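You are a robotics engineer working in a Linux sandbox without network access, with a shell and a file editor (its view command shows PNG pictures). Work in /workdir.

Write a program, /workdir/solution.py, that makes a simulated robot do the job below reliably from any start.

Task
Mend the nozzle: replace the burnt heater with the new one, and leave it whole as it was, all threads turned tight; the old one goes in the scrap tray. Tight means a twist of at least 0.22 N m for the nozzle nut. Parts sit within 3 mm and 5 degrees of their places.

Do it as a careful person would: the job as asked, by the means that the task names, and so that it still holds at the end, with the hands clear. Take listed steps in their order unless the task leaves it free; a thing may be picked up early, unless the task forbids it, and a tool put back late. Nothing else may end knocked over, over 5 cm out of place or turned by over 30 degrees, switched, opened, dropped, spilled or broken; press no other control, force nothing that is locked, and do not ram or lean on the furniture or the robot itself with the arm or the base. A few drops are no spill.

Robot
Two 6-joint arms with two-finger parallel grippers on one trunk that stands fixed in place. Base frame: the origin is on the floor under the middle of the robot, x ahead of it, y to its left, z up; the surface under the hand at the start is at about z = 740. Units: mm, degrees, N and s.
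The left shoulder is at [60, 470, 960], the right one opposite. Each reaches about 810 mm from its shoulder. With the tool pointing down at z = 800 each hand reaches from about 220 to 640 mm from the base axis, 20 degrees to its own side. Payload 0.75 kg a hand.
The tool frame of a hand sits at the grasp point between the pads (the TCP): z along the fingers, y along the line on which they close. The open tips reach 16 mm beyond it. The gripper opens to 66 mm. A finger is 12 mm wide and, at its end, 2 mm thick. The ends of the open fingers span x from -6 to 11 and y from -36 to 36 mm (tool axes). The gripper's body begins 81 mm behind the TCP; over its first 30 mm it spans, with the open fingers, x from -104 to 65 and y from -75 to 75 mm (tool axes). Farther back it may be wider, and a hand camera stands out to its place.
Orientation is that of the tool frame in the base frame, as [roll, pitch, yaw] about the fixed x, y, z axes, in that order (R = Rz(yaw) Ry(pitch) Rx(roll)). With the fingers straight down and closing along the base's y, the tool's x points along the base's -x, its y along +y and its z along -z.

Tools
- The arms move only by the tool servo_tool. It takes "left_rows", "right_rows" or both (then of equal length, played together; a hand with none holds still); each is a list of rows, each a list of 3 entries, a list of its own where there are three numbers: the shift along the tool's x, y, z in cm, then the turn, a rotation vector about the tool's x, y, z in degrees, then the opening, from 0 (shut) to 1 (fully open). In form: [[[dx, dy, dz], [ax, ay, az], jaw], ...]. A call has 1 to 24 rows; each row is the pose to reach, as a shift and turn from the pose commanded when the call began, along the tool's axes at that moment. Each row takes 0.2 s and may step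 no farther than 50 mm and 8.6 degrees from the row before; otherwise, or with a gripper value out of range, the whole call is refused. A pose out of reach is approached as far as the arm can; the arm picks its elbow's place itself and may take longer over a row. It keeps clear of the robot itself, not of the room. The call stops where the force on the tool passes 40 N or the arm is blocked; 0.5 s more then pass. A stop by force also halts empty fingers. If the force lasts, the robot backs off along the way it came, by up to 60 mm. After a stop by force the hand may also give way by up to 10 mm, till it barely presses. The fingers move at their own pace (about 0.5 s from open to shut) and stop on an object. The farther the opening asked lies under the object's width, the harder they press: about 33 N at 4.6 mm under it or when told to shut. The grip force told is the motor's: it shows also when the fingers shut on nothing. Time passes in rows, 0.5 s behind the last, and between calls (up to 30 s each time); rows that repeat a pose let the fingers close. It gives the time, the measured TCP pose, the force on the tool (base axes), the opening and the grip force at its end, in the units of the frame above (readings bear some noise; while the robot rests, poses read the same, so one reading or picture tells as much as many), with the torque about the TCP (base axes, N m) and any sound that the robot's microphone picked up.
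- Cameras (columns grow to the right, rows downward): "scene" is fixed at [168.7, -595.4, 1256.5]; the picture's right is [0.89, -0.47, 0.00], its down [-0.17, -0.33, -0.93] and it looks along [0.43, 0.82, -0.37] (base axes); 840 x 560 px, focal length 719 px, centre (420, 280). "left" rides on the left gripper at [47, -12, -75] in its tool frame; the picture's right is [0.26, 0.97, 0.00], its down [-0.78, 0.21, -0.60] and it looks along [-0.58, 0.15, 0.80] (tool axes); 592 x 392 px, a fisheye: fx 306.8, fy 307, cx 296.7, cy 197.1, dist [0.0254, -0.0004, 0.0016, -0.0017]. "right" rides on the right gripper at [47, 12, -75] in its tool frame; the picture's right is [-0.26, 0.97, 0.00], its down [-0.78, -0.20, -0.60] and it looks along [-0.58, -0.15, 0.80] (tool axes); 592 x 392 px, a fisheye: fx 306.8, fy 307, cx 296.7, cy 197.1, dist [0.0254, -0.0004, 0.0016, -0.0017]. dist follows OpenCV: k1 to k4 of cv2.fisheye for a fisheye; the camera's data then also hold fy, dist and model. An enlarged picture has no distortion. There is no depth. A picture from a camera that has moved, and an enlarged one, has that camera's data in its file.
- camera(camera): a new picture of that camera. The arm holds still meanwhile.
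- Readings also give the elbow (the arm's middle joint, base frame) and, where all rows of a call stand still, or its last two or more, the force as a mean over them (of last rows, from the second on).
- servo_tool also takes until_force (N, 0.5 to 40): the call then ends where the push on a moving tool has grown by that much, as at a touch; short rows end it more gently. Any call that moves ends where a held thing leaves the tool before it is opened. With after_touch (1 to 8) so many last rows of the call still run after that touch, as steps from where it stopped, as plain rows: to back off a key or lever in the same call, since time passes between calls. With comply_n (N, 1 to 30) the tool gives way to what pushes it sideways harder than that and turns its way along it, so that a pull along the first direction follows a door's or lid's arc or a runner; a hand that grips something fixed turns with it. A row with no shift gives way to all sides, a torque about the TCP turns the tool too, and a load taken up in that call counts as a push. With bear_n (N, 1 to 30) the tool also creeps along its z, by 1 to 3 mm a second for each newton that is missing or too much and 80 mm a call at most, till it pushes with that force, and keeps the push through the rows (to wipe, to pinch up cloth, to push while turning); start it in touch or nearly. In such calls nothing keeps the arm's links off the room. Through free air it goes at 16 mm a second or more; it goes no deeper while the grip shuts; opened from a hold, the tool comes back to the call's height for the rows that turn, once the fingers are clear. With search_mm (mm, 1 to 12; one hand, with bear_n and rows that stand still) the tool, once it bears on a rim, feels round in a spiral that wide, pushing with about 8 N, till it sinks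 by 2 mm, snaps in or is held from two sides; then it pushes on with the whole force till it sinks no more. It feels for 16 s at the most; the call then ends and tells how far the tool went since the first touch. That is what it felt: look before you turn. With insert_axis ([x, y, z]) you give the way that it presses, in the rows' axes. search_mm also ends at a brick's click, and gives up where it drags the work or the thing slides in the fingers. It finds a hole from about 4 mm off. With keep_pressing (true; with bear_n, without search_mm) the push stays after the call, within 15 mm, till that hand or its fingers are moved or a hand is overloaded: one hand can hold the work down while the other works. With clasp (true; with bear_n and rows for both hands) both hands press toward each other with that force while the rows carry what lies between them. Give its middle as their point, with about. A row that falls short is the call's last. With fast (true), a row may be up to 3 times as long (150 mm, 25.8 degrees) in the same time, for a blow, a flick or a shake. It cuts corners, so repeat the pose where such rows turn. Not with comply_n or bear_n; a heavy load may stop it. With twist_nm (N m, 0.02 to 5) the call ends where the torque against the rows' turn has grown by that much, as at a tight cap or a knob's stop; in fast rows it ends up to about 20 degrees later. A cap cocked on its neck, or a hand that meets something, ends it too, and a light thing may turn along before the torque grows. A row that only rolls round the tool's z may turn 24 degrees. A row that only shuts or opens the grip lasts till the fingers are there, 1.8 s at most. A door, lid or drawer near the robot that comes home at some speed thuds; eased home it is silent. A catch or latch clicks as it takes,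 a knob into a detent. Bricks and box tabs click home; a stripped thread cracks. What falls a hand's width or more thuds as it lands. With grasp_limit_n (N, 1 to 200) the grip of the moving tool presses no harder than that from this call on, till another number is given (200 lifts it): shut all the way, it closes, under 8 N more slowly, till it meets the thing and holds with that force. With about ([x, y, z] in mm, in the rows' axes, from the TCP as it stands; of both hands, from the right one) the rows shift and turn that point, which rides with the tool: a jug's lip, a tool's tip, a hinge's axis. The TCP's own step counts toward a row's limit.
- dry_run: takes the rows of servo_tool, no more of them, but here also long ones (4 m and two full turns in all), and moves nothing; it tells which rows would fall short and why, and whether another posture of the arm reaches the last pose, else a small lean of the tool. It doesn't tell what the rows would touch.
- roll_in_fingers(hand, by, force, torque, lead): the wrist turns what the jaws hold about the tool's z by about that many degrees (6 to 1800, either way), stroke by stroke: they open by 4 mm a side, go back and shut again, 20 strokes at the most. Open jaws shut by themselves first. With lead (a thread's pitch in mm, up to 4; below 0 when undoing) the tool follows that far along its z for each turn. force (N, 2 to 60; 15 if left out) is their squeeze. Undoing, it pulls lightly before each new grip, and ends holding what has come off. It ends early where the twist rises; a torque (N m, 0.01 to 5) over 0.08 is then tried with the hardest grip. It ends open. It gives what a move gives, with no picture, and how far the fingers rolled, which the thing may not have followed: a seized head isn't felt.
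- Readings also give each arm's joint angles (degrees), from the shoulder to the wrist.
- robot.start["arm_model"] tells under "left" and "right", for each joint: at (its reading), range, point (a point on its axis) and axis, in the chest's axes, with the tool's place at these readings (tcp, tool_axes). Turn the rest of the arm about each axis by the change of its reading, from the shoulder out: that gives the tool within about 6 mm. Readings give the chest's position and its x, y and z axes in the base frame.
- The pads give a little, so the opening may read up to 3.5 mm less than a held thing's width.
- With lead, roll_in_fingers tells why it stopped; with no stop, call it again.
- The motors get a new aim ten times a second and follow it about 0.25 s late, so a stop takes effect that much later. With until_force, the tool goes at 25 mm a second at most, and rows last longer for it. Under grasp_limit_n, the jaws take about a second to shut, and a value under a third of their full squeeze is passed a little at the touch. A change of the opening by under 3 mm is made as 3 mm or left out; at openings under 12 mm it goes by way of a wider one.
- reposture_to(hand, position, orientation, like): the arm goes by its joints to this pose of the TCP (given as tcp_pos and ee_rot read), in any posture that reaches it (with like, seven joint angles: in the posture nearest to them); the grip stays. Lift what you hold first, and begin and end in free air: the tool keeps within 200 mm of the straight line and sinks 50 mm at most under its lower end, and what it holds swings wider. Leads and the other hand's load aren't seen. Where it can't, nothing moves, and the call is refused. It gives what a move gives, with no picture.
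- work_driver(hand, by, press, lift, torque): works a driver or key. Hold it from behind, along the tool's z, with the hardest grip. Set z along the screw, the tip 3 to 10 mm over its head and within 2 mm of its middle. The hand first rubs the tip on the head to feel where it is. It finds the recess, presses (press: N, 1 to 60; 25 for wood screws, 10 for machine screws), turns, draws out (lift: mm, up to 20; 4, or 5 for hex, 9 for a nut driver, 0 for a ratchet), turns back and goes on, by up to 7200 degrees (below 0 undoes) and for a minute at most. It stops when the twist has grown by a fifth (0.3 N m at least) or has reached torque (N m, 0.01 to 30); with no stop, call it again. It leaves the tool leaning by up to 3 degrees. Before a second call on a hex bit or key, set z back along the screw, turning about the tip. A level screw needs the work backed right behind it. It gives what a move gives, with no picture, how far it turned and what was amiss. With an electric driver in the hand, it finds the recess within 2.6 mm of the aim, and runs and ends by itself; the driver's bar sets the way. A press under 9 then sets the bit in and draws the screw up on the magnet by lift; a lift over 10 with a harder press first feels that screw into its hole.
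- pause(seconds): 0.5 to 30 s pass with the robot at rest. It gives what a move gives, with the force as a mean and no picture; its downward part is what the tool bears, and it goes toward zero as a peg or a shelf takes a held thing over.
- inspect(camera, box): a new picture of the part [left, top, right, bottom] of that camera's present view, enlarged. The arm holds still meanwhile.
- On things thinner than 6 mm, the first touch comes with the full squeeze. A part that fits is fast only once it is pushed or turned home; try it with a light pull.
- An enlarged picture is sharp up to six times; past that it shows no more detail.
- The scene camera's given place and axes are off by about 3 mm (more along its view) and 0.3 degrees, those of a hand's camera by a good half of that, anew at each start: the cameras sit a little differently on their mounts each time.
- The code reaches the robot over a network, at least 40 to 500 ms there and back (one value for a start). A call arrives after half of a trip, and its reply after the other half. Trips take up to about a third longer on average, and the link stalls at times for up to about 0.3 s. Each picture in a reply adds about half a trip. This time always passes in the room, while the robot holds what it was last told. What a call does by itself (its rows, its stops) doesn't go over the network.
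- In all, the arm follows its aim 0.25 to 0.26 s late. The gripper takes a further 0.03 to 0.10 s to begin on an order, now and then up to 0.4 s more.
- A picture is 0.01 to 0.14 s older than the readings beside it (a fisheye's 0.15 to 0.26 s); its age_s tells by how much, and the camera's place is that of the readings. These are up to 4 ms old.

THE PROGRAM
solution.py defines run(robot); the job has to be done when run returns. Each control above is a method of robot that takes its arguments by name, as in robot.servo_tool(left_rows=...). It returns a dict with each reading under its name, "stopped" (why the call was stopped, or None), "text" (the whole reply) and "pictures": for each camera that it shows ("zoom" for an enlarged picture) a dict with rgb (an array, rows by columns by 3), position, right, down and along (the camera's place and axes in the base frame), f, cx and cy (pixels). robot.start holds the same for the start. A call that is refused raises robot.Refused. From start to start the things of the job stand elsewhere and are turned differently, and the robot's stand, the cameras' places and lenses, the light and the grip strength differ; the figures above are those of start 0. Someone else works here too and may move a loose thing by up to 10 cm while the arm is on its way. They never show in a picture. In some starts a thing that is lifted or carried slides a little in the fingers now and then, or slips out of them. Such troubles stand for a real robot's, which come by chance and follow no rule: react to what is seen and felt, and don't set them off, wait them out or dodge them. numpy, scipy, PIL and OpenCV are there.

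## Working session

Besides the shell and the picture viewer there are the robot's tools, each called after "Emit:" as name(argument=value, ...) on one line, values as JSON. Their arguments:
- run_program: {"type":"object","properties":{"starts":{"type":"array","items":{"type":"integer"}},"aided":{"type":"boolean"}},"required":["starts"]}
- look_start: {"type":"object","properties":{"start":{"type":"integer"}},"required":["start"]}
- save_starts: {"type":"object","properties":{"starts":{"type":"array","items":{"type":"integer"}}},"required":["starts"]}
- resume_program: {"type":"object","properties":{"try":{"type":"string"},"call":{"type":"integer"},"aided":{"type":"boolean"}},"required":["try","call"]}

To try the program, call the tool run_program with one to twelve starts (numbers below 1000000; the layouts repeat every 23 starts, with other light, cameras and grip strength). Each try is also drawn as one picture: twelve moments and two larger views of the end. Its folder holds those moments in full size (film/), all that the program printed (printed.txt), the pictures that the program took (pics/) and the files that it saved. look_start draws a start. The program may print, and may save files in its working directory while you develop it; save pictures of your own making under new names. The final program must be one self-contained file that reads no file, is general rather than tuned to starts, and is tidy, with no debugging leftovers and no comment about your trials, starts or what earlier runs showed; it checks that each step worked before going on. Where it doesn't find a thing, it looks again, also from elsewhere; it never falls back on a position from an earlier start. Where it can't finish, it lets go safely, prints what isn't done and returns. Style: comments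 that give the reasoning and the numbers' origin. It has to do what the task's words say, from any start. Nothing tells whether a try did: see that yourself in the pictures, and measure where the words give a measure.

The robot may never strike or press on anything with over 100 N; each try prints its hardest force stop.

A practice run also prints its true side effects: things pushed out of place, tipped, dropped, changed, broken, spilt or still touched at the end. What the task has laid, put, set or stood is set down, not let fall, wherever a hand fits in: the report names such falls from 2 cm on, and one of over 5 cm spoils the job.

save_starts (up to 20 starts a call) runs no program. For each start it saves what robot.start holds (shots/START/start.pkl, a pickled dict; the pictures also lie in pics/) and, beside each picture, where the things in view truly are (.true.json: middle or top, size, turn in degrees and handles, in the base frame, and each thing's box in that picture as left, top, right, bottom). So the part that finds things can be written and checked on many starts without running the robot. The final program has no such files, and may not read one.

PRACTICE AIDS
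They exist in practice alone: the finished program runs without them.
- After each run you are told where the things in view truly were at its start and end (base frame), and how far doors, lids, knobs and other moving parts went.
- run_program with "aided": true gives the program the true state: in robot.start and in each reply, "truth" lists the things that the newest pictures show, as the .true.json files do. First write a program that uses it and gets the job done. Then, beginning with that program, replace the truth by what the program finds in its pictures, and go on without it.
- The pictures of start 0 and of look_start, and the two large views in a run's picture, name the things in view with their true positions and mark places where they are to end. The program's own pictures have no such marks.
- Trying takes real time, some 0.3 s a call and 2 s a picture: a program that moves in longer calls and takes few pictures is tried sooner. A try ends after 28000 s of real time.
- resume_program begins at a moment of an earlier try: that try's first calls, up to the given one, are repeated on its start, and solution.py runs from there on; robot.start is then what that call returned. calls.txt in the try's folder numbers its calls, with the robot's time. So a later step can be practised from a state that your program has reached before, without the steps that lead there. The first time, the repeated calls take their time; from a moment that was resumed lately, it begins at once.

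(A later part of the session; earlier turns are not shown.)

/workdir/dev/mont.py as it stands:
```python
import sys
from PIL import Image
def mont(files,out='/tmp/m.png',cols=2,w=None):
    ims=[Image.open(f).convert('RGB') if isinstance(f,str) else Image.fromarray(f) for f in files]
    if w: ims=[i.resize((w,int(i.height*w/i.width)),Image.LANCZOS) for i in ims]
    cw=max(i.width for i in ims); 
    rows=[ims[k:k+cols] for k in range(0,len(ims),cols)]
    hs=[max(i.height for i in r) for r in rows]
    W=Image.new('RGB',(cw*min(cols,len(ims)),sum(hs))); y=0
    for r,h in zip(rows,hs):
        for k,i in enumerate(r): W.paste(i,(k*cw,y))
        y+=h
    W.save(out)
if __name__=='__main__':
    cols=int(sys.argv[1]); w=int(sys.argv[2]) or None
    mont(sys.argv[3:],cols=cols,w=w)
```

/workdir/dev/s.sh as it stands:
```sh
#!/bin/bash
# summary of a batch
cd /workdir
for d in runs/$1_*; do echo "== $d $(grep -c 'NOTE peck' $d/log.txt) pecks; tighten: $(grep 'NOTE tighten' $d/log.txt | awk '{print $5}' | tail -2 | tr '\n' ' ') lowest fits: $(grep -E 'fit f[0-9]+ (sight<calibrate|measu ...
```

Emit:
run_program(starts=[115,116,117,118,119,120,121,122,125,132,145,148], aided=true)

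```text
start 115: the program ran to its end; ended at 752 s after 326 calls; force stops 0; side effects: none; picture: runs/021_start115/film.png
truly, at the start (base frame, mm): insulating ring middle [490.0, 200.0, 787.0], turned -90.0 degrees; new heater middle [617.0, 241.0, 771.0], turned 145.0 degrees; cover tube middle [490.0, 200.0, 825.0], turned -90.0 degrees; copper tip middle [490.0, 200.0, 877.0], turned -90.0 degrees; nozzle nut middle [490.0, 200.0, 872.0], turned -90.0 degrees; scrap top [560.0, -40.0, 744.0], turned -90.0 degrees; geared core middle [360.0, 580.0, 780.0], turned -81.0 degrees; scrap tray middle [560.0, -40.0, 757.0], turned -90.0 degrees
truly, at the end (base frame, mm): insulating ring middle [490.0, 200.0, 787.0], turned -90.0 degrees; cover tube middle [490.0, 200.0, 825.0], turned -115.0 degrees; copper tip middle [490.0, 200.0, 877.0], turned -90.0 degrees; nozzle nut middle [490.0, 200.0, 872.0], turned -118.0 degrees; burnt heater middle [547.0, -12.0, 775.0], turned -116.0 degrees; scrap top [561.0, -41.0, 744.0], turned -90.0 degrees
Trying again, since something is in the way of the burnt heater.
Trying again, since the cover tube is not where it was.
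Done: the heater is replaced and the nut is tight.

start 116: the program ran to its end; ended at 765 s after 343 calls; force stops 0; side effects: none; picture: runs/021_start116/film.png
truly, at the start (base frame, mm): insulating ring middle [490.0, 100.0, 787.0], turned -90.0 degrees; new heater middle [613.0, 209.0, 771.0], turned 55.0 degrees; cover tube middle [490.0, 100.0, 825.0], turned -90.0 degrees; copper tip middle [490.0, 100.0, 877.0], turned -90.0 degrees; nozzle nut middle [490.0, 100.0, 872.0], turned -90.0 degrees; scrap top [560.0, -140.0, 744.0], turned -90.0 degrees; geared core middle [360.0, 480.0, 780.0], turned -81.0 degrees; tip holder middle [570.0, 470.0, 751.0], turned -90.0 degrees; scrap tray middle [560.0, -140.0, 757.0], turned -90.0 degrees
truly, at the end (base frame, mm): insulating ring middle [490.0, 100.0, 787.0], turned -90.0 degrees; new heater middle [490.0, 100.0, 823.0], turned 34.0 degrees; cover tube middle [491.0, 100.0, 825.0], turned -86.0 degrees; copper tip middle [490.0, 100.0, 877.0], turned -90.0 degrees; nozzle nut middle [490.0, 100.0, 872.0], turned -103.0 degrees; burnt heater middle [560.0, -130.0, 775.0], turned -133.0 degrees; scrap top [561.0, -139.0, 744.0], turned -90.0 degrees; geared core middle [360.0, 480.0, 780.0], turned -81.0 degrees
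Done: the heater is replaced and the nut is tight.

start 117: the program ran to its end; ended at 734 s after 320 calls; force stops 0; side effects: none; picture: runs/021_start117/film.png
truly, at the start (base frame, mm): insulating ring middle [490.0, -100.0, 787.0], turned -90.0 degrees; new heater middle [553.0, 41.0, 771.0], turned 146.0 degrees; cover tube middle [490.0, -100.0, 825.0], turned -90.0 degrees; copper tip middle [490.0, -100.0, 877.0], turned -90.0 degrees; nozzle nut middle [490.0, -100.0, 872.0], turned -90.0 degrees; scrap top [560.0, -340.0, 744.0], turned -90.0 degrees; geared core middle [360.0, 280.0, 780.0], turned -81.0 degrees; scrap tray middle [560.0, -340.0, 757.0], turned -90.0 degrees
truly, at the end (base frame, mm): insulating ring middle [490.0, -100.0, 787.0], turned -90.0 degrees; new heater middle [490.0, -100.0, 823.0], turned 113.0 degrees; cover tube middle [490.0, -99.0, 825.0], turned -95.0 degrees; copper tip middle [490.0, -100.0, 877.0], turned -91.0 degrees; nozzle nut middle [490.0, -100.0, 872.0], turned -110.0 degrees; burnt heater middle [564.0, -344.0, 775.0], turned -119.0 degrees; scrap top [561.0, -340.0, 744.0], turned -90.0 degrees; geared core middle [360.0, 280.0, 780.0], turned -81.0 degrees
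Done: the heater is replaced and the nut is tight.

start 118: the program ran to its end; ended at 973 s after 374 calls; force stops 0; side effects: none; picture: runs/021_start118/film.png
truly, at the start (base frame, mm): insulating ring middle [490.0, 100.0, 787.0], turned -90.0 degrees; new heater middle [639.0, 149.0, 771.0], turned 95.0 degrees; cover tube middle [490.0, 100.0, 825.0], turned -90.0 degrees; copper tip middle [490.0, 100.0, 877.0], turned -90.0 degrees; nozzle nut middle [490.0, 100.0, 872.0], turned -90.0 degrees; scrap top [560.0, -140.0, 744.0], turned -90.0 degrees; scrap tray middle [560.0, -140.0, 757.0], turned -90.0 degrees; geared core middle [360.0, 480.0, 780.0], turned -81.0 degrees
truly, at the end (base frame, mm): insulating ring middle [490.0, 100.0, 787.0], turned -90.0 degrees; cover tube middle [491.0, 100.0, 825.0], turned -87.0 degrees; copper tip middle [490.0, 100.0, 877.0], turned -91.0 degrees; nozzle nut middle [490.0, 100.0, 872.0], turned -114.0 degrees; burnt heater middle [565.0, -143.0, 775.0], turned -126.0 degrees; scrap top [561.0, -139.0, 744.0], turned -90.0 degrees; geared core middle [360.0, 480.0, 780.0], turned -81.0 degrees
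Done: the heater is replaced and the nut is tight.

start 119: the program ran to its end; ended at 792 s after 333 calls; force stops 0; side effects: none; picture: runs/021_start119/film.png
truly, at the start (base frame, mm): insulating ring middle [490.0, 200.0, 787.0], turned -90.0 degrees; new heater middle [616.0, 153.0, 771.0], turned 48.0 degrees; cover tube middle [490.0, 200.0, 825.0], turned -90.0 degrees; copper tip middle [490.0, 200.0, 877.0], turned -90.0 degrees; nozzle nut middle [490.0, 200.0, 872.0], turned -90.0 degrees; scrap top [560.0, -40.0, 744.0], turned -90.0 degrees; geared core middle [360.0, 580.0, 780.0], turned -81.0 degrees; scrap tray middle [560.0, -40.0, 757.0], turned -90.0 degrees; tip holder middle [570.0, 570.0, 751.0], turned -90.0 degrees
truly, at the end (base frame, mm): insulating ring middle [490.0, 200.0, 787.0], turned -90.0 degrees; cover tube middle [491.0, 200.0, 825.0], turned -86.0 degrees; copper tip middle [490.0, 200.0, 877.0], turned -89.0 degrees; nozzle nut middle [490.0, 200.0, 872.0], turned -109.0 degrees; burnt heater middle [562.0, -8.0, 775.0], turned -117.0 degrees; scrap top [560.0, -40.0, 744.0], turned -90.0 degrees
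Done: the heater is replaced and the nut is tight.

start 120: the program ran to its end; ended at 768 s after 331 calls; force stops 0; side effects: none; picture: runs/021_start120/film.png
truly, at the start (base frame, mm): insulating ring middle [490.0, 100.0, 787.0], turned -90.0 degrees; new heater middle [456.0, 222.0, 771.0], turned 58.0 degrees; cover tube middle [490.0, 100.0, 825.0], turned -90.0 degrees; copper tip middle [490.0, 100.0, 877.0], turned -90.0 degrees; nozzle nut middle [490.0, 100.0, 872.0], turned -90.0 degrees; scrap top [560.0, -140.0, 744.0], turned -90.0 degrees; scrap tray middle [560.0, -140.0, 757.0], turned -90.0 degrees
truly, at the end (base frame, mm): insulating ring middle [490.0, 100.0, 787.0], turned -90.0 degrees; new heater middle [490.0, 100.0, 823.0], turned 52.0 degrees; cover tube middle [491.0, 100.0, 825.0], turned -87.0 degrees; copper tip middle [490.0, 100.0, 877.0], turned -89.0 degrees; nozzle nut middle [490.0, 100.0, 872.0], turned -101.0 degrees; burnt heater middle [561.0, -138.0, 775.0], turned -129.0 degrees; scrap top [560.0, -140.0, 744.0], turned -90.0 degrees; geared core middle [360.0, 480.0, 780.0], turned -81.0 degrees
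Done: the heater is replaced and the nut is tight.

start 121: the program ran to its end; ended at 836 s after 364 calls; force stops 0; side effects: none; picture: runs/021_start121/film.png
truly, at the start (base frame, mm): insulating ring middle [490.0, 100.0, 787.0], turned -90.0 degrees; new heater middle [499.0, 280.0, 771.0], turned -139.0 degrees; cover tube middle [490.0, 100.0, 825.0], turned -90.0 degrees; copper tip middle [490.0, 100.0, 877.0], turned -90.0 degrees; nozzle nut middle [490.0, 100.0, 872.0], turned -90.0 degrees; scrap top [560.0, -140.0, 744.0], turned -90.0 degrees; geared core middle [360.0, 480.0, 780.0], turned -81.0 degrees; tip holder middle [570.0, 470.0, 751.0], turned -90.0 degrees; scrap tray middle [560.0, -140.0, 757.0], turned -90.0 degrees
truly, at the end (base frame, mm): insulating ring middle [490.0, 100.0, 787.0], turned -90.0 degrees; new heater middle [491.0, 100.0, 823.0], turned -150.0 degrees; cover tube middle [491.0, 100.0, 825.0], turned -86.0 degrees; copper tip middle [490.0, 100.0, 877.0], turned -94.0 degrees; nozzle nut middle [490.0, 100.0, 872.0], turned -101.0 degrees; burnt heater middle [563.0, -126.0, 775.0], turned -128.0 degrees; scrap top [560.0, -140.0, 744.0], turned -90.0 degrees; geared core middle [360.0, 480.0, 780.0], turned -81.0 degrees
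Trying again, since the left arm did not get there (stopped in row 17 (left hand): the held thing left the tool; the commanded pose is now the measured one).
Done: the heater is replaced and the nut is tight.

start 122: the program ran to its end; ended at 1052 s after 437 calls; force stops 0; side effects: hn cover is still touched; picture: runs/021_start122/film.png
truly, at the start (base frame, mm): insulating ring middle [490.0, -150.0, 787.0], turned -90.0 degrees; new heater middle [529.0, 98.0, 771.0], turned 47.0 degrees; cover tube middle [490.0, -150.0, 825.0], turned -90.0 degrees; copper tip middle [490.0, -150.0, 877.0], turned -90.0 degrees; nozzle nut middle [490.0, -150.0, 872.0], turned -90.0 degrees; scrap top [560.0, -390.0, 744.0], turned -90.0 degrees; geared core middle [360.0, 230.0, 780.0], turned -81.0 degrees; tip holder middle [570.0, 220.0, 751.0], turned -90.0 degrees
truly, at the end (base frame, mm): insulating ring middle [490.0, -150.0, 787.0], turned -90.0 degrees; new heater middle [490.0, -150.0, 823.0], turned 11.0 degrees; cover tube middle [383.0, -353.0, 778.0], turned -75.0 degrees; copper tip middle [490.0, -150.0, 877.0], turned -91.0 degrees; nozzle nut middle [375.0, -239.0, 753.0], turned -82.0 degrees; burnt heater middle [565.0, -396.0, 775.0], turned -117.0 degrees; scrap top [560.0, -390.0, 744.0], turned -90.0 degrees; scrap tray middle [560.0, -390.0, 757.0], turned -90.0 degrees; geared core middle [360.0, 230.0, 780.0], turned -81.0 degrees
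Trying again, since the cover tube does not show in the fingers as it should.
Trying again, since the cover tube does not show in the fingers as it should.
Trying again, since the cover tube does not show in the fingers as it should.
Trying again, since the cover tube does not show in the fingers as it should.
Trying again, since the cover tube does not show in the fingers as it should.
Trying again, since the cover tube does not show in the fingers as it should.
Trying again, since the cover tube does not show in the fingers as it should.
Trying again, since the cover tube does not show in the fingers as it should.
Trying again, since the cover tube does not show in the fingers as it should.
Trying again, since the cover tube does not show in the fingers as it should.
Trying again, since the cover tube does not show in the fingers as it should.
Trying again, since the cover tube does not show in the fingers as it should.
Trying again, since the cover tube does not show in the fingers as it should.
Trying again, since the cover tube does not show in the fingers as it should.
Stopped, since the cover tube could not be brought to its place. Not done: fit the cover; put the nut on; tighten the nut.
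Trying again, since the cover tube does not show in the fingers as it should.
Trying again, since the cover tube does not show in the fingers as it should.
Trying again, since the cover tube does not show in the fingers as it should.
Trying again, since the cover tube does not show in the fingers as it should.

start 125: the program ran to its end; ended at 849 s after 348 calls; force stops 0; side effects: none; picture: runs/021_start125/film.png
truly, at the start (base frame, mm): insulating ring middle [540.0, 150.0, 787.0], turned -90.0 degrees; new heater middle [447.0, 72.0, 771.0], turned -127.0 degrees; cover tube middle [540.0, 150.0, 825.0], turned -90.0 degrees; copper tip middle [540.0, 150.0, 877.0], turned -90.0 degrees; nozzle nut middle [540.0, 150.0, 872.0], turned -90.0 degrees; scrap top [610.0, -90.0, 744.0], turned -90.0 degrees
truly, at the end (base frame, mm): insulating ring middle [540.0, 150.0, 787.0], turned -89.0 degrees; new heater middle [540.0, 150.0, 823.0], turned -117.0 degrees; cover tube middle [540.0, 151.0, 825.0], turned -89.0 degrees; copper tip middle [540.0, 150.0, 877.0], turned -90.0 degrees; nozzle nut middle [540.0, 150.0, 872.0], turned -92.0 degrees; burnt heater middle [613.0, -108.0, 775.0], turned -135.0 degrees; scrap top [611.0, -89.0, 744.0], turned -90.0 degrees
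Done: the heater is replaced and the nut is tight.

start 132: the program ran to its end; ended at 861 s after 353 calls; force stops 0; side effects: none; picture: runs/021_start132/film.png
truly, at the start (base frame, mm): insulating ring middle [490.0, -100.0, 787.0], turned -90.0 degrees; new heater middle [617.0, 81.0, 771.0], turned 119.0 degrees; cover tube middle [490.0, -100.0, 825.0], turned -90.0 degrees; copper tip middle [490.0, -100.0, 877.0], turned -90.0 degrees; nozzle nut middle [490.0, -100.0, 872.0], turned -90.0 degrees; scrap top [560.0, -340.0, 744.0], turned -90.0 degrees; geared core middle [360.0, 280.0, 780.0], turned -81.0 degrees
truly, at the end (base frame, mm): insulating ring middle [490.0, -100.0, 787.0], turned -90.0 degrees; cover tube middle [491.0, -100.0, 825.0], turned -94.0 degrees; copper tip middle [490.0, -100.0, 877.0], turned -91.0 degrees; nozzle nut middle [490.0, -100.0, 872.0], turned -125.0 degrees; burnt heater middle [565.0, -338.0, 775.0], turned -119.0 degrees; scrap top [560.0, -340.0, 744.0], turned -90.0 degrees; geared core middle [360.0, 280.0, 780.0], turned -81.0 degrees
Done: the heater is replaced and the nut is tight.

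start 145: the program ran to its end; ended at 716 s after 315 calls; force stops 0; side effects: none; picture: runs/021_start145/film.png
truly, at the start (base frame, mm): insulating ring middle [490.0, -150.0, 787.0], turned -90.0 degrees; new heater middle [529.0, 98.0, 771.0], turned 47.0 degrees; cover tube middle [490.0, -150.0, 825.0], turned -90.0 degrees; copper tip middle [490.0, -150.0, 877.0], turned -90.0 degrees; nozzle nut middle [490.0, -150.0, 872.0], turned -90.0 degrees; scrap top [560.0, -390.0, 744.0], turned -90.0 degrees; geared core middle [360.0, 230.0, 780.0], turned -81.0 degrees; scrap tray middle [560.0, -390.0, 757.0], turned -90.0 degrees
truly, at the end (base frame, mm): insulating ring middle [490.0, -150.0, 787.0], turned -90.0 degrees; new heater middle [490.0, -150.0, 823.0], turned 5.0 degrees; cover tube middle [491.0, -149.0, 825.0], turned -90.0 degrees; copper tip middle [490.0, -150.0, 877.0], turned -90.0 degrees; nozzle nut middle [490.0, -150.0, 872.0], turned -113.0 degrees; burnt heater middle [561.0, -393.0, 775.0], turned -125.0 degrees; scrap top [561.0, -390.0, 744.0], turned -90.0 degrees; geared core middle [360.0, 230.0, 780.0], turned -81.0 degrees
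Done: the heater is replaced and the nut is tight.

start 148: the program ran to its end; ended at 755 s after 331 calls; force stops 0; side effects: none; picture: runs/021_start148/film.png
truly, at the start (base frame, mm): insulating ring middle [540.0, 150.0, 787.0], turned -90.0 degrees; new heater middle [447.0, 72.0, 771.0], turned -127.0 degrees; cover tube middle [540.0, 150.0, 825.0], turned -90.0 degrees; copper tip middle [540.0, 150.0, 877.0], turned -90.0 degrees; nozzle nut middle [540.0, 150.0, 872.0], turned -90.0 degrees; scrap top [610.0, -90.0, 744.0], turned -90.0 degrees; geared core middle [410.0, 530.0, 780.0], turned -81.0 degrees
truly, at the end (base frame, mm): insulating ring middle [540.0, 150.0, 787.0], turned -90.0 degrees; new heater middle [540.0, 150.0, 823.0], turned -115.0 degrees; cover tube middle [541.0, 150.0, 825.0], turned -89.0 degrees; copper tip middle [540.0, 150.0, 877.0], turned -90.0 degrees; nozzle nut middle [540.0, 150.0, 872.0], turned -94.0 degrees; burnt heater middle [595.0, -87.0, 775.0], turned -137.0 degrees; scrap top [610.0, -90.0, 744.0], turned -90.0 degrees
Done: the heater is replaced and the nut is tight.
```

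```bash
cd /workdir; dev/s.sh 021 | uniq -f3; grep -n "NOTE bring\|measure_load\|held" runs/021_start122/log.txt | sed -n '22,50p' | cut -c1-190
```

```text
== runs/021_start115 6 pecks; tighten: -0.47 -0.46  lowest fits:  heater 0.53  tube 0.59  nozzle 0.68 
[273s #106] NOTE TROUBLE something is in the way of the burnt heater
[446s #184] NOTE TROUBLE the cover tube is not where it was
== runs/021_start116 6 pecks; tighten: -0.46 -0.50  lowest fits:  heater 0.56  nozzle 0.60  tube 0.61 
== runs/021_start117 6 pecks; tighten: -0.43 -0.49  lowest fits:  heater 0.58  tube 0.60  nozzle 0.66 
== runs/021_start118 6 pecks; tighten: -0.47 -0.49  lowest fits:  heater 0.50  tube 0.57  nozzle 0.58 
== runs/021_start119 6 pecks; tighten: -0.45 -0.48  lowest fits:  heater 0.55  tube 0.60  nozzle 0.61 
== runs/021_start120 6 pecks; tighten: -0.46 -0.48  lowest fits:  heater 0.51  tube 0.56  nozzle 0.63 
== runs/021_start121 6 pecks; tighten: -0.45 -0.49  lowest fits:  heater 0.55  nozzle 0.58  tube 0.60 
[271s #106] STOPPED stopped in row 17 (left hand): the held thing left the tool; the commanded pose is now the measured one ['left
== runs/021_start122 2 pecks; tighten:  lowest fits:  tube 0.28  tube 0.30  tube 0.30 
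[538s #199] NOTE TROUBLE the cover tube does not show in the fingers as it should
== runs/021_start125 6 pecks; tighten: -0.47 -0.49  lowest fits:  heater 0.51  nozzle 0.55  nozzle 0.57 
== runs/021_start132 6 pecks; tighten: -0.46 -0.47  lowest fits:  heater 0.55  tube 0.63  nozzle 0.68 
== runs/021_start145 6 pecks; tighten: -0.48 -0.49  lowest fits:  heater 0.54  tube 0.58  nozzle 0.62 
== runs/021_start148 6 pecks; tighten: -0.48 -0.51  lowest fits:  heater 0.52  nozzle 0.56  tube 0.59 
145:[449s #162] fit f042 measure_load<measure_load new heater 0.63 [357.79 -42.94 781.42] axis [2.52 2.09] share 0.82
146:[449s #162]   held [-0.83 -0.58  2.16] axis [-18.17  -0.75] was [ 0.08 -0.89  0.51] [-14.91   0.24] opening 29.70
148:[456s #164] fit f043 measure_load<measure_load new heater 0.69 [ 489.92 -149.09  911.66] axis [-2.28 -1.15] share 0.74
149:[456s #164]   held [ 1.2  -0.24  1.62] axis [-15.38  -0.25] was [-0.83 -0.58  2.16] [-18.17  -0.75] opening 29.70
154:[465s #168] fit f045 measure_load<measure_load new heater 0.71 [ 490.75 -147.52  874.88] axis [0.22 0.07] share 0.74
155:[465s #168]   held [ 1.21 -0.22  1.62] axis [-15.39  -0.28] was [ 1.2  -0.24  1.62] [-15.38  -0.25] opening 29.70
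164:[480s #175] fit f047 measure_load<measure_load new heater 0.71 [ 490.05 -147.57  861.18] axis [0.3  0.19] share 0.74
165:[480s #175]   held [ 1.19 -0.22  1.65] axis [-15.39  -0.25] was [ 1.21 -0.22  1.62] [-15.39  -0.28] opening 29.70
180:[504s #187] NOTE bring cover tube right tilt 15.00 from [ 322.48 -160.88  773.9 ] [ 0.01 -0.01  1.  ] to [ 491.69 -147.04  825.5 ] [0. 0. 1.]
190:[530s #196] fit f055 measure_load<measure_load cover tube 0.56 [ 321.21 -163.51  805.69] axis [4.94 9.47] share 0.28
191:[530s #196]   held [-10.02   2.21 -19.57] axis [-25.33   2.87] was [ 1.28 -0.06  0.93] [-15.33  -0.22] opening 36.70
193:[538s #198] fit f056 measure_load<measure_load cover tube 0.35 [ 493.64 -139.51  918.84] axis [ 1.32 -1.53] share 0.66
194:[538s #199] fit f057 measure_load<measure_load cover tube 0.42 [ 491.29 -142.64  922.78] axis [-3.19 -0.32] share 0.62
202:[565s #212] fit f058 measure_load<measure_load cover tube 0.42 [ 405.61 -332.84  806.4 ] axis [-2.1  -2.61] share 0.82
203:[565s #213] fit f059 measure_load<measure_load cover tube 0.41 [ 404.48 -331.51  806.31] axis [-1.94 -2.71] share 0.64
211:[596s #226] fit f060 measure_load<measure_load cover tube 0.41 [ 405.2  -331.62  807.24] axis [-1.85 -2.81] share 0.63
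212:[596s #227] fit f061 measure_load<measure_load cover tube 0.34 [ 404.95 -318.36  813.42] axis [-21.42 -37.97] share 0.54
220:[626s #240] fit f062 measure_load<measure_load cover tube 0.39 [ 404.35 -330.72  806.06] axis [-0.72  0.47] share 0.64
221:[626s #241] fit f063 measure_load<measure_load cover tube 0.38 [ 406.24 -328.37  802.25] axis [2.51 0.67] share 0.83
229:[657s #254] fit f064 measure_load<measure_load cover tube 0.40 [ 404.77 -330.89  806.66] axis [-1.85 -2.79] share 0.63
230:[657s #255] fit f065 measure_load<measure_load cover tube 0.31 [ 398.44 -336.5   802.21] axis [ 0.8  -0.95] share 0.58
238:[687s #268] fit f066 measure_load<measure_load cover tube 0.38 [ 403.51 -330.46  805.17] axis [-1.08 -0.03] share 0.65
239:[687s #269] fit f067 measure_load<measure_load cover tube 0.30 [ 396.47 -337.19  801.49] axis [ 0.62 -0.98] share 0.58
247:[715s #282] fit f068 measure_load<measure_load cover tube 0.38 [ 405.25 -328.85  803.3 ] axis [-0.17 -0.26] share 0.67
248:[715s #283] fit f069 measure_load<measure_load cover tube 0.34 [ 394.3  -336.14  777.52] axis [ 7.12 -4.65] share 0.79
256:[746s #296] fit f070 measure_load<measure_load cover tube 0.40 [ 403.96 -330.86  806.07] axis [-0.63  0.48] share 0.65
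257:[746s #297] fit f071 measure_load<measure_load cover tube 0.36 [ 410.61 -306.2   801.84] axis [-19.29 -39.66] share 0.60
265:[777s #310] fit f072 measure_load<measure_load cover tube 0.44 [ 402.46 -331.96  807.91] axis [-1.18 -2.05] share 0.61
266:[777s #311] fit f073 measure_load<measure_load cover tube 0.42 [ 403.13 -332.26  807.2 ] axis [ 0.61 -1.96] share 0.80
```

```bash
cd /workdir; D=runs/021_start122; sed -n '180,203p' $D/log.txt | cut -c1-200; python dev/mont.py 3 590 $D/f053.jpg $D/f055.jpg $D/f056.jpg $D/f057.jpg $D/f058.jpg $D/f059.jpg
```

```text
[504s #187] NOTE bring cover tube right tilt 15.00 from [ 322.48 -160.88  773.9 ] [ 0.01 -0.01  1.  ] to [ 491.69 -147.04  825.5 ] [0. 0. 1.]
[514s #188]   follow take<bring 13 at [ 310.18 -175.62  855.84] miss [-0.32 -0.61 -0.02] way [ 1  1  1 -1 -1  1] lag [ 0.13 -0.16  0.17 -0.38 -0.25  0.35]
[514s #189] fit f051 sight<examine cover tube 0.61 [ 322.33 -160.91  740.38] axis [ 0.39 -0.33] share 1.00
[514s #189] fit f052 examine<confirm cover tube 0.33 [ 322.83 -161.24  807.51] axis [-0.43  0.28] share 1.00
[519s #190]   follow take<bring 2 at [ 314.58 -172.23  834.34] miss [ 0.18  0.6  -0.73] way [ 1  1 -1 -1 -1  1] lag [ 0.2  -0.02 -0.67  0.01 -0.49  0.32]
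[519s #191] fit f053 sight<examine cover tube 0.67 [ 322.19 -160.54  740.6 ] axis [ 0.41 -0.48] share 1.00
[519s #191] fit f054 examine<confirm cover tube 0.36 [ 322.68 -161.09  807.86] axis [-0.45  0.45] share 1.00
[525s #192]   follow settle<take 11 at [ 323.09 -160.12  784.84] miss [-0.98 -0.05 -1.24] way [ 1  1 -1 -1 -1  1] lag [ 0.03  0.05 -0.81  0.45  0.05 -0.49]
[528s #194]   follow lift<take 4 at [ 322.18 -161.52  797.54] miss [1.87 0.27 3.2 ] way [ 0 -1 -1  1  1 -1] lag [ 0.03 -2.37 -0.89  0.42  0.22 -0.43]
[530s #195]   follow lift<take 4 at [ 323.28 -161.32  826.54] miss [1.01 0.98 3.2 ] way [-1 -1 -1  1  1 -1] lag [-0.   -2.45 -0.73  0.28  0.14 -0.36]
[530s #196] fit f055 measure_load<measure_load cover tube 0.56 [ 321.21 -163.51  805.69] axis [4.94 9.47] share 0.28
[530s #196]   held [-10.02   2.21 -19.57] axis [-25.33   2.87] was [ 1.28 -0.06  0.93] [-15.33  -0.22] opening 36.70
[538s #197]   follow thread_on<bring 18 at [ 487.08 -144.91  938.14] miss [ 1.75 -5.56 -4.2 ] way [-1  1  1  1 -1 -1] lag [-0.51  0.24  0.16 -0.52 -0.96 -0.13]
[538s #198] fit f056 measure_load<measure_load cover tube 0.35 [ 493.64 -139.51  918.84] axis [ 1.32 -1.53] share 0.66
[538s #199] fit f057 measure_load<measure_load cover tube 0.42 [ 491.29 -142.64  922.78] axis [-3.19 -0.32] share 0.62
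[538s #199] NOTE TROUBLE the cover tube does not show in the fingers as it should
[545s #201]   follow recover<bring 1 at [ 484.38 -145.51  934.14] miss [ 0.38 -0.16  0.4 ] way [0 0 0 0 0 0] lag [-0.1  -1.41 -0.79  0.02  0.06 -0.09]
[549s #202]   follow stand_off<spots 16 at [ 282.29 -208.12 1038.84] miss [0.68 0.03 1.16] way [ 1 -1  1 -1  1  1] lag [ 0.2  -1.97 -0.38 -0.19  0.58  0.27]
[552s #204]   follow stand_off<spots 5 at [ 330.47 -179.89 1040.34] miss [-0.51 -0.58 -0.34] way [-1  1 -1 -1  1 -1] lag [-0.19 -0.39 -0.47  0.   -0.02 -0.14]
[554s #206]   follow travel<stand_off 3 at [ 308.78 -182.33 1039.74] miss [-0.89  1.05  0.26] way [ 1 -1  1  1 -1  0] lag [ 0.3  -2.78  0.49  0.07 -0.5   0.07]
[557s #208]   follow travel<stand_off 3 at [ 284.7  -184.87 1039.64] miss [0.53 0.69 0.36] way [ 1 -1  1  0 -1  1] lag [ 0.21 -2.25 -0.08  0.1  -0.15  0.08]
[565s #211]   follow stand<recover 23 at [ 399.37 -336.84  822.04] miss [-2.66 -0.27 -6.1 ] way [-1  1  1  1 -1 -1] lag [-0.13  0.86  0.13 -0.04 -0.28 -0.8 ]
[565s #212] fit f058 measure_load<measure_load cover tube 0.42 [ 405.61 -332.84  806.4 ] axis [-2.1  -2.61] share 0.82
[565s #213] fit f059 measure_load<measure_load cover tube 0.41 [ 404.48 -331.51  806.31] axis [-1.94 -2.71] share 0.64
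```

View /tmp/m.png

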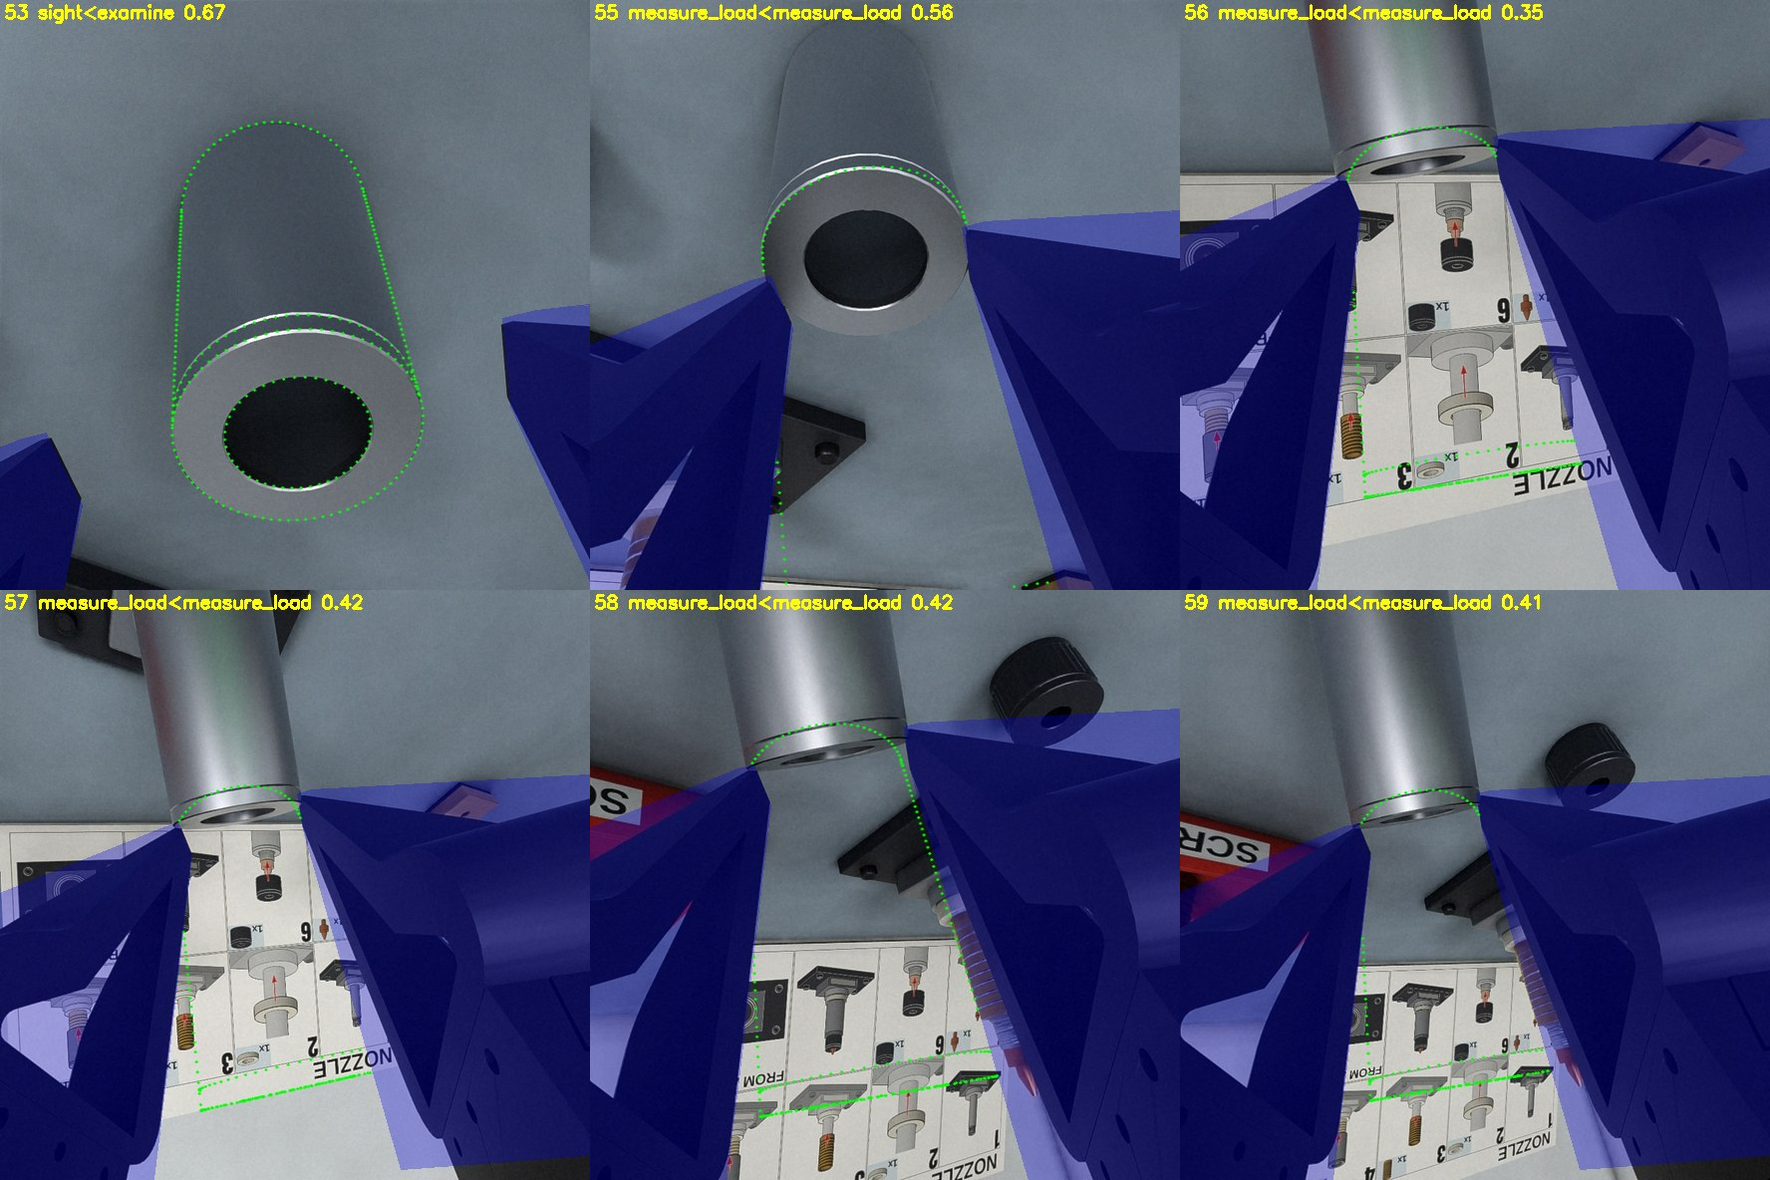

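```bash
cd /workdir; D=runs/021_start115; awk '/#(9[7-9]|10[0-9]|11[0-9])\]/' $D/log.txt | cut -c1-200; grep -h "fit.*measure_load" runs/02[01]_*/log.txt runs/019_*/log.txt | awk '{s=$NF; for(i=1;i<=NF;i++) if ($i ~ /^0\.[0-9][0-9]$/) {print $(i-1), $i, s; break}}' | awk '$2>0.48' | sort -k3 -n | head -8
```

```text
[249s #97]   follow settle<take 15 at [489.61 199.8  830.32] miss [ 0.8  -0.16  1.68] way [ 1  1 -1  1 -1 -1] lag [ 0.23 -0.33 -0.91 -0.98 -0.21  1.17]
[253s #99]   follow lift<take 4 at [490.61 200.3  842.82] miss [ 0.5  -0.04  3.6 ] way [ 0 -1 -1 -1  1  1] lag [ 0.08 -2.76 -0.66 -0.12  0.09  0.41]
[256s #100]   follow lift<take 12 at [489.41 201.   944.22] miss [ 1.89 -0.01  3.2 ] way [ 1 -1 -1 -1  1  1] lag [ 0.15 -2.45 -0.98  0.02 -0.06  0.27]
[256s #101] fit f024 measure_load<measure_load burnt heater 0.85 [488.74 200.76 906.05] axis [ 0.52 -0.  ] share 0.63
[256s #101]   held [-0.93  0.04 -1.44] axis [-34.92   0.02] was [-1.56 -0.36 -0.96] [-34.96   0.12] opening 29.00
[265s #103]   follow stand<bring 24 at [556.36  -9.62 832.92] miss [ 1.6  -0.42  4.36] way [-1  1  1 -1 -1  1] lag [-0.12 -0.67 -0.35 -0.08 -0.27  0.19]
[265s #104] fit f025 measure_load<measure_load burnt heater 0.85 [555.4   -9.77 794.54] axis [ 0.5  -0.26] share 0.63
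[265s #104]   held [-0.93  0.04 -1.38] axis [-34.97   0.05] was [-0.93  0.04 -1.44] [-34.92   0.02] opening 29.00
[265s #105] fit f026 sight<examine scrap tray 0.74 [561.89   2.18 739.59] axis [ 0.01 -0.51] share 0.52
[273s #106]   follow stand<bring 12 at [566.01  32.82 813.82] miss [ -4.04  -1.78 -17.48] way [ 1  1  1 -1 -1  1] lag [ 0.09  1.13 -0.15 -0.72 -0.13  0.59]
[273s #106] NOTE TROUBLE something is in the way of the burnt heater
[277s #108]   follow recover<bring 8 at [563.71  35.22 848.52] miss [ 3.58 -0.49 10.6 ] way [ 0 -1 -1  1  1 -1] lag [ 0.01 -3.2  -1.37 -0.3   0.29  0.21]
[284s #110]   follow stand_off<spots 30 at [ 310.98  332.67 1039.22] miss [-0.45  0.08  0.78] way [ 1 -1  1  1  1 -1] lag [ 0.21 -1.6  -0.19 -0.01  0.68  0.12]
[288s #112]   follow stand_off<spots 11 at [ 277.07  176.9  1038.32] miss [-0.09  0.58  1.68] way [-1  1 -1 -1  1 -1] lag [-0.03 -0.51 -0.71 -0.01  0.03  0.28]
[298s #115]   follow stand<recover 37 at [338.49 304.79 832.52] miss [ 0.19 -0.66  0.82] way [ 1  1  1  1 -1 -1] lag [ 0.07 -0.28  0.15  0.2  -0.3   0.06]
[298s #116] fit f027 measure_load<measure_load burnt heater 0.86 [337.18 304.41 794.5 ] axis [2.45 0.56] share 0.61
[298s #116]   held [-1.47 -0.02 -1.32] axis [-37.45  -0.21] was [-0.93  0.04 -1.38] [-34.97   0.05] opening 29.00
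[302s #117]   follow stand<recover 8 at [336.57 303.89 791.52] miss [1.07 0.81 0.54] way [-1  1  1  1 -1 -1] lag [ 0.08 -0.03 -0.15 -0.13 -0.03  0.56]
[304s #118]   follow press<<genexpr> 6 at [339.98 302.49 776.92] miss [-2.57  0.3  -4.86] way [ 1  1 -1  1 -1 -1] lag [ 0.1   0.82 -0.82 -0.03 -0.27 -0.27]
tube 0.56 0.28
heater 0.86 0.61
heater 0.85 0.63
heater 0.85 0.63
heater 0.85 0.63
heater 0.87 0.64
heater 0.79 0.66
heater 0.80 0.66
```

```bash
cd /workdir; D=runs/021_start115; grep -n "scrap tray" $D/log.txt | cut -c1-160; python dev/mont.py 3 590 $D/f026.jpg $(grep "scrap tray" $D/log.txt | grep -o "f[0-9][0-9][0-9]" | sed "s#.*#$D/&.jpg#" | grep -v f026 | tail -5)
```

```text
5:[14s #8] fit f002 sight<search scrap tray 0.59 [551.64 -36.84 738.27] axis [ 0.14 -0.42] share 0.69
6:[14s #9] fit f003 sight<examine scrap tray 0.47 [551.9  -38.33 737.97] axis [-0.02 -0.48] share 1.00
95:[265s #105] fit f026 sight<examine scrap tray 0.74 [561.89   2.18 739.59] axis [ 0.01 -0.51] share 0.52
121:[339s #136] fit f033 sight<examine scrap tray 0.71 [562.19 -43.45 738.78] axis [-0.54 -0.69] share 0.70
126:[355s #144] fit f035 sight<examine scrap tray 0.65 [563.87 -44.62 737.95] axis [-0.47 -0.74] share 0.93
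```

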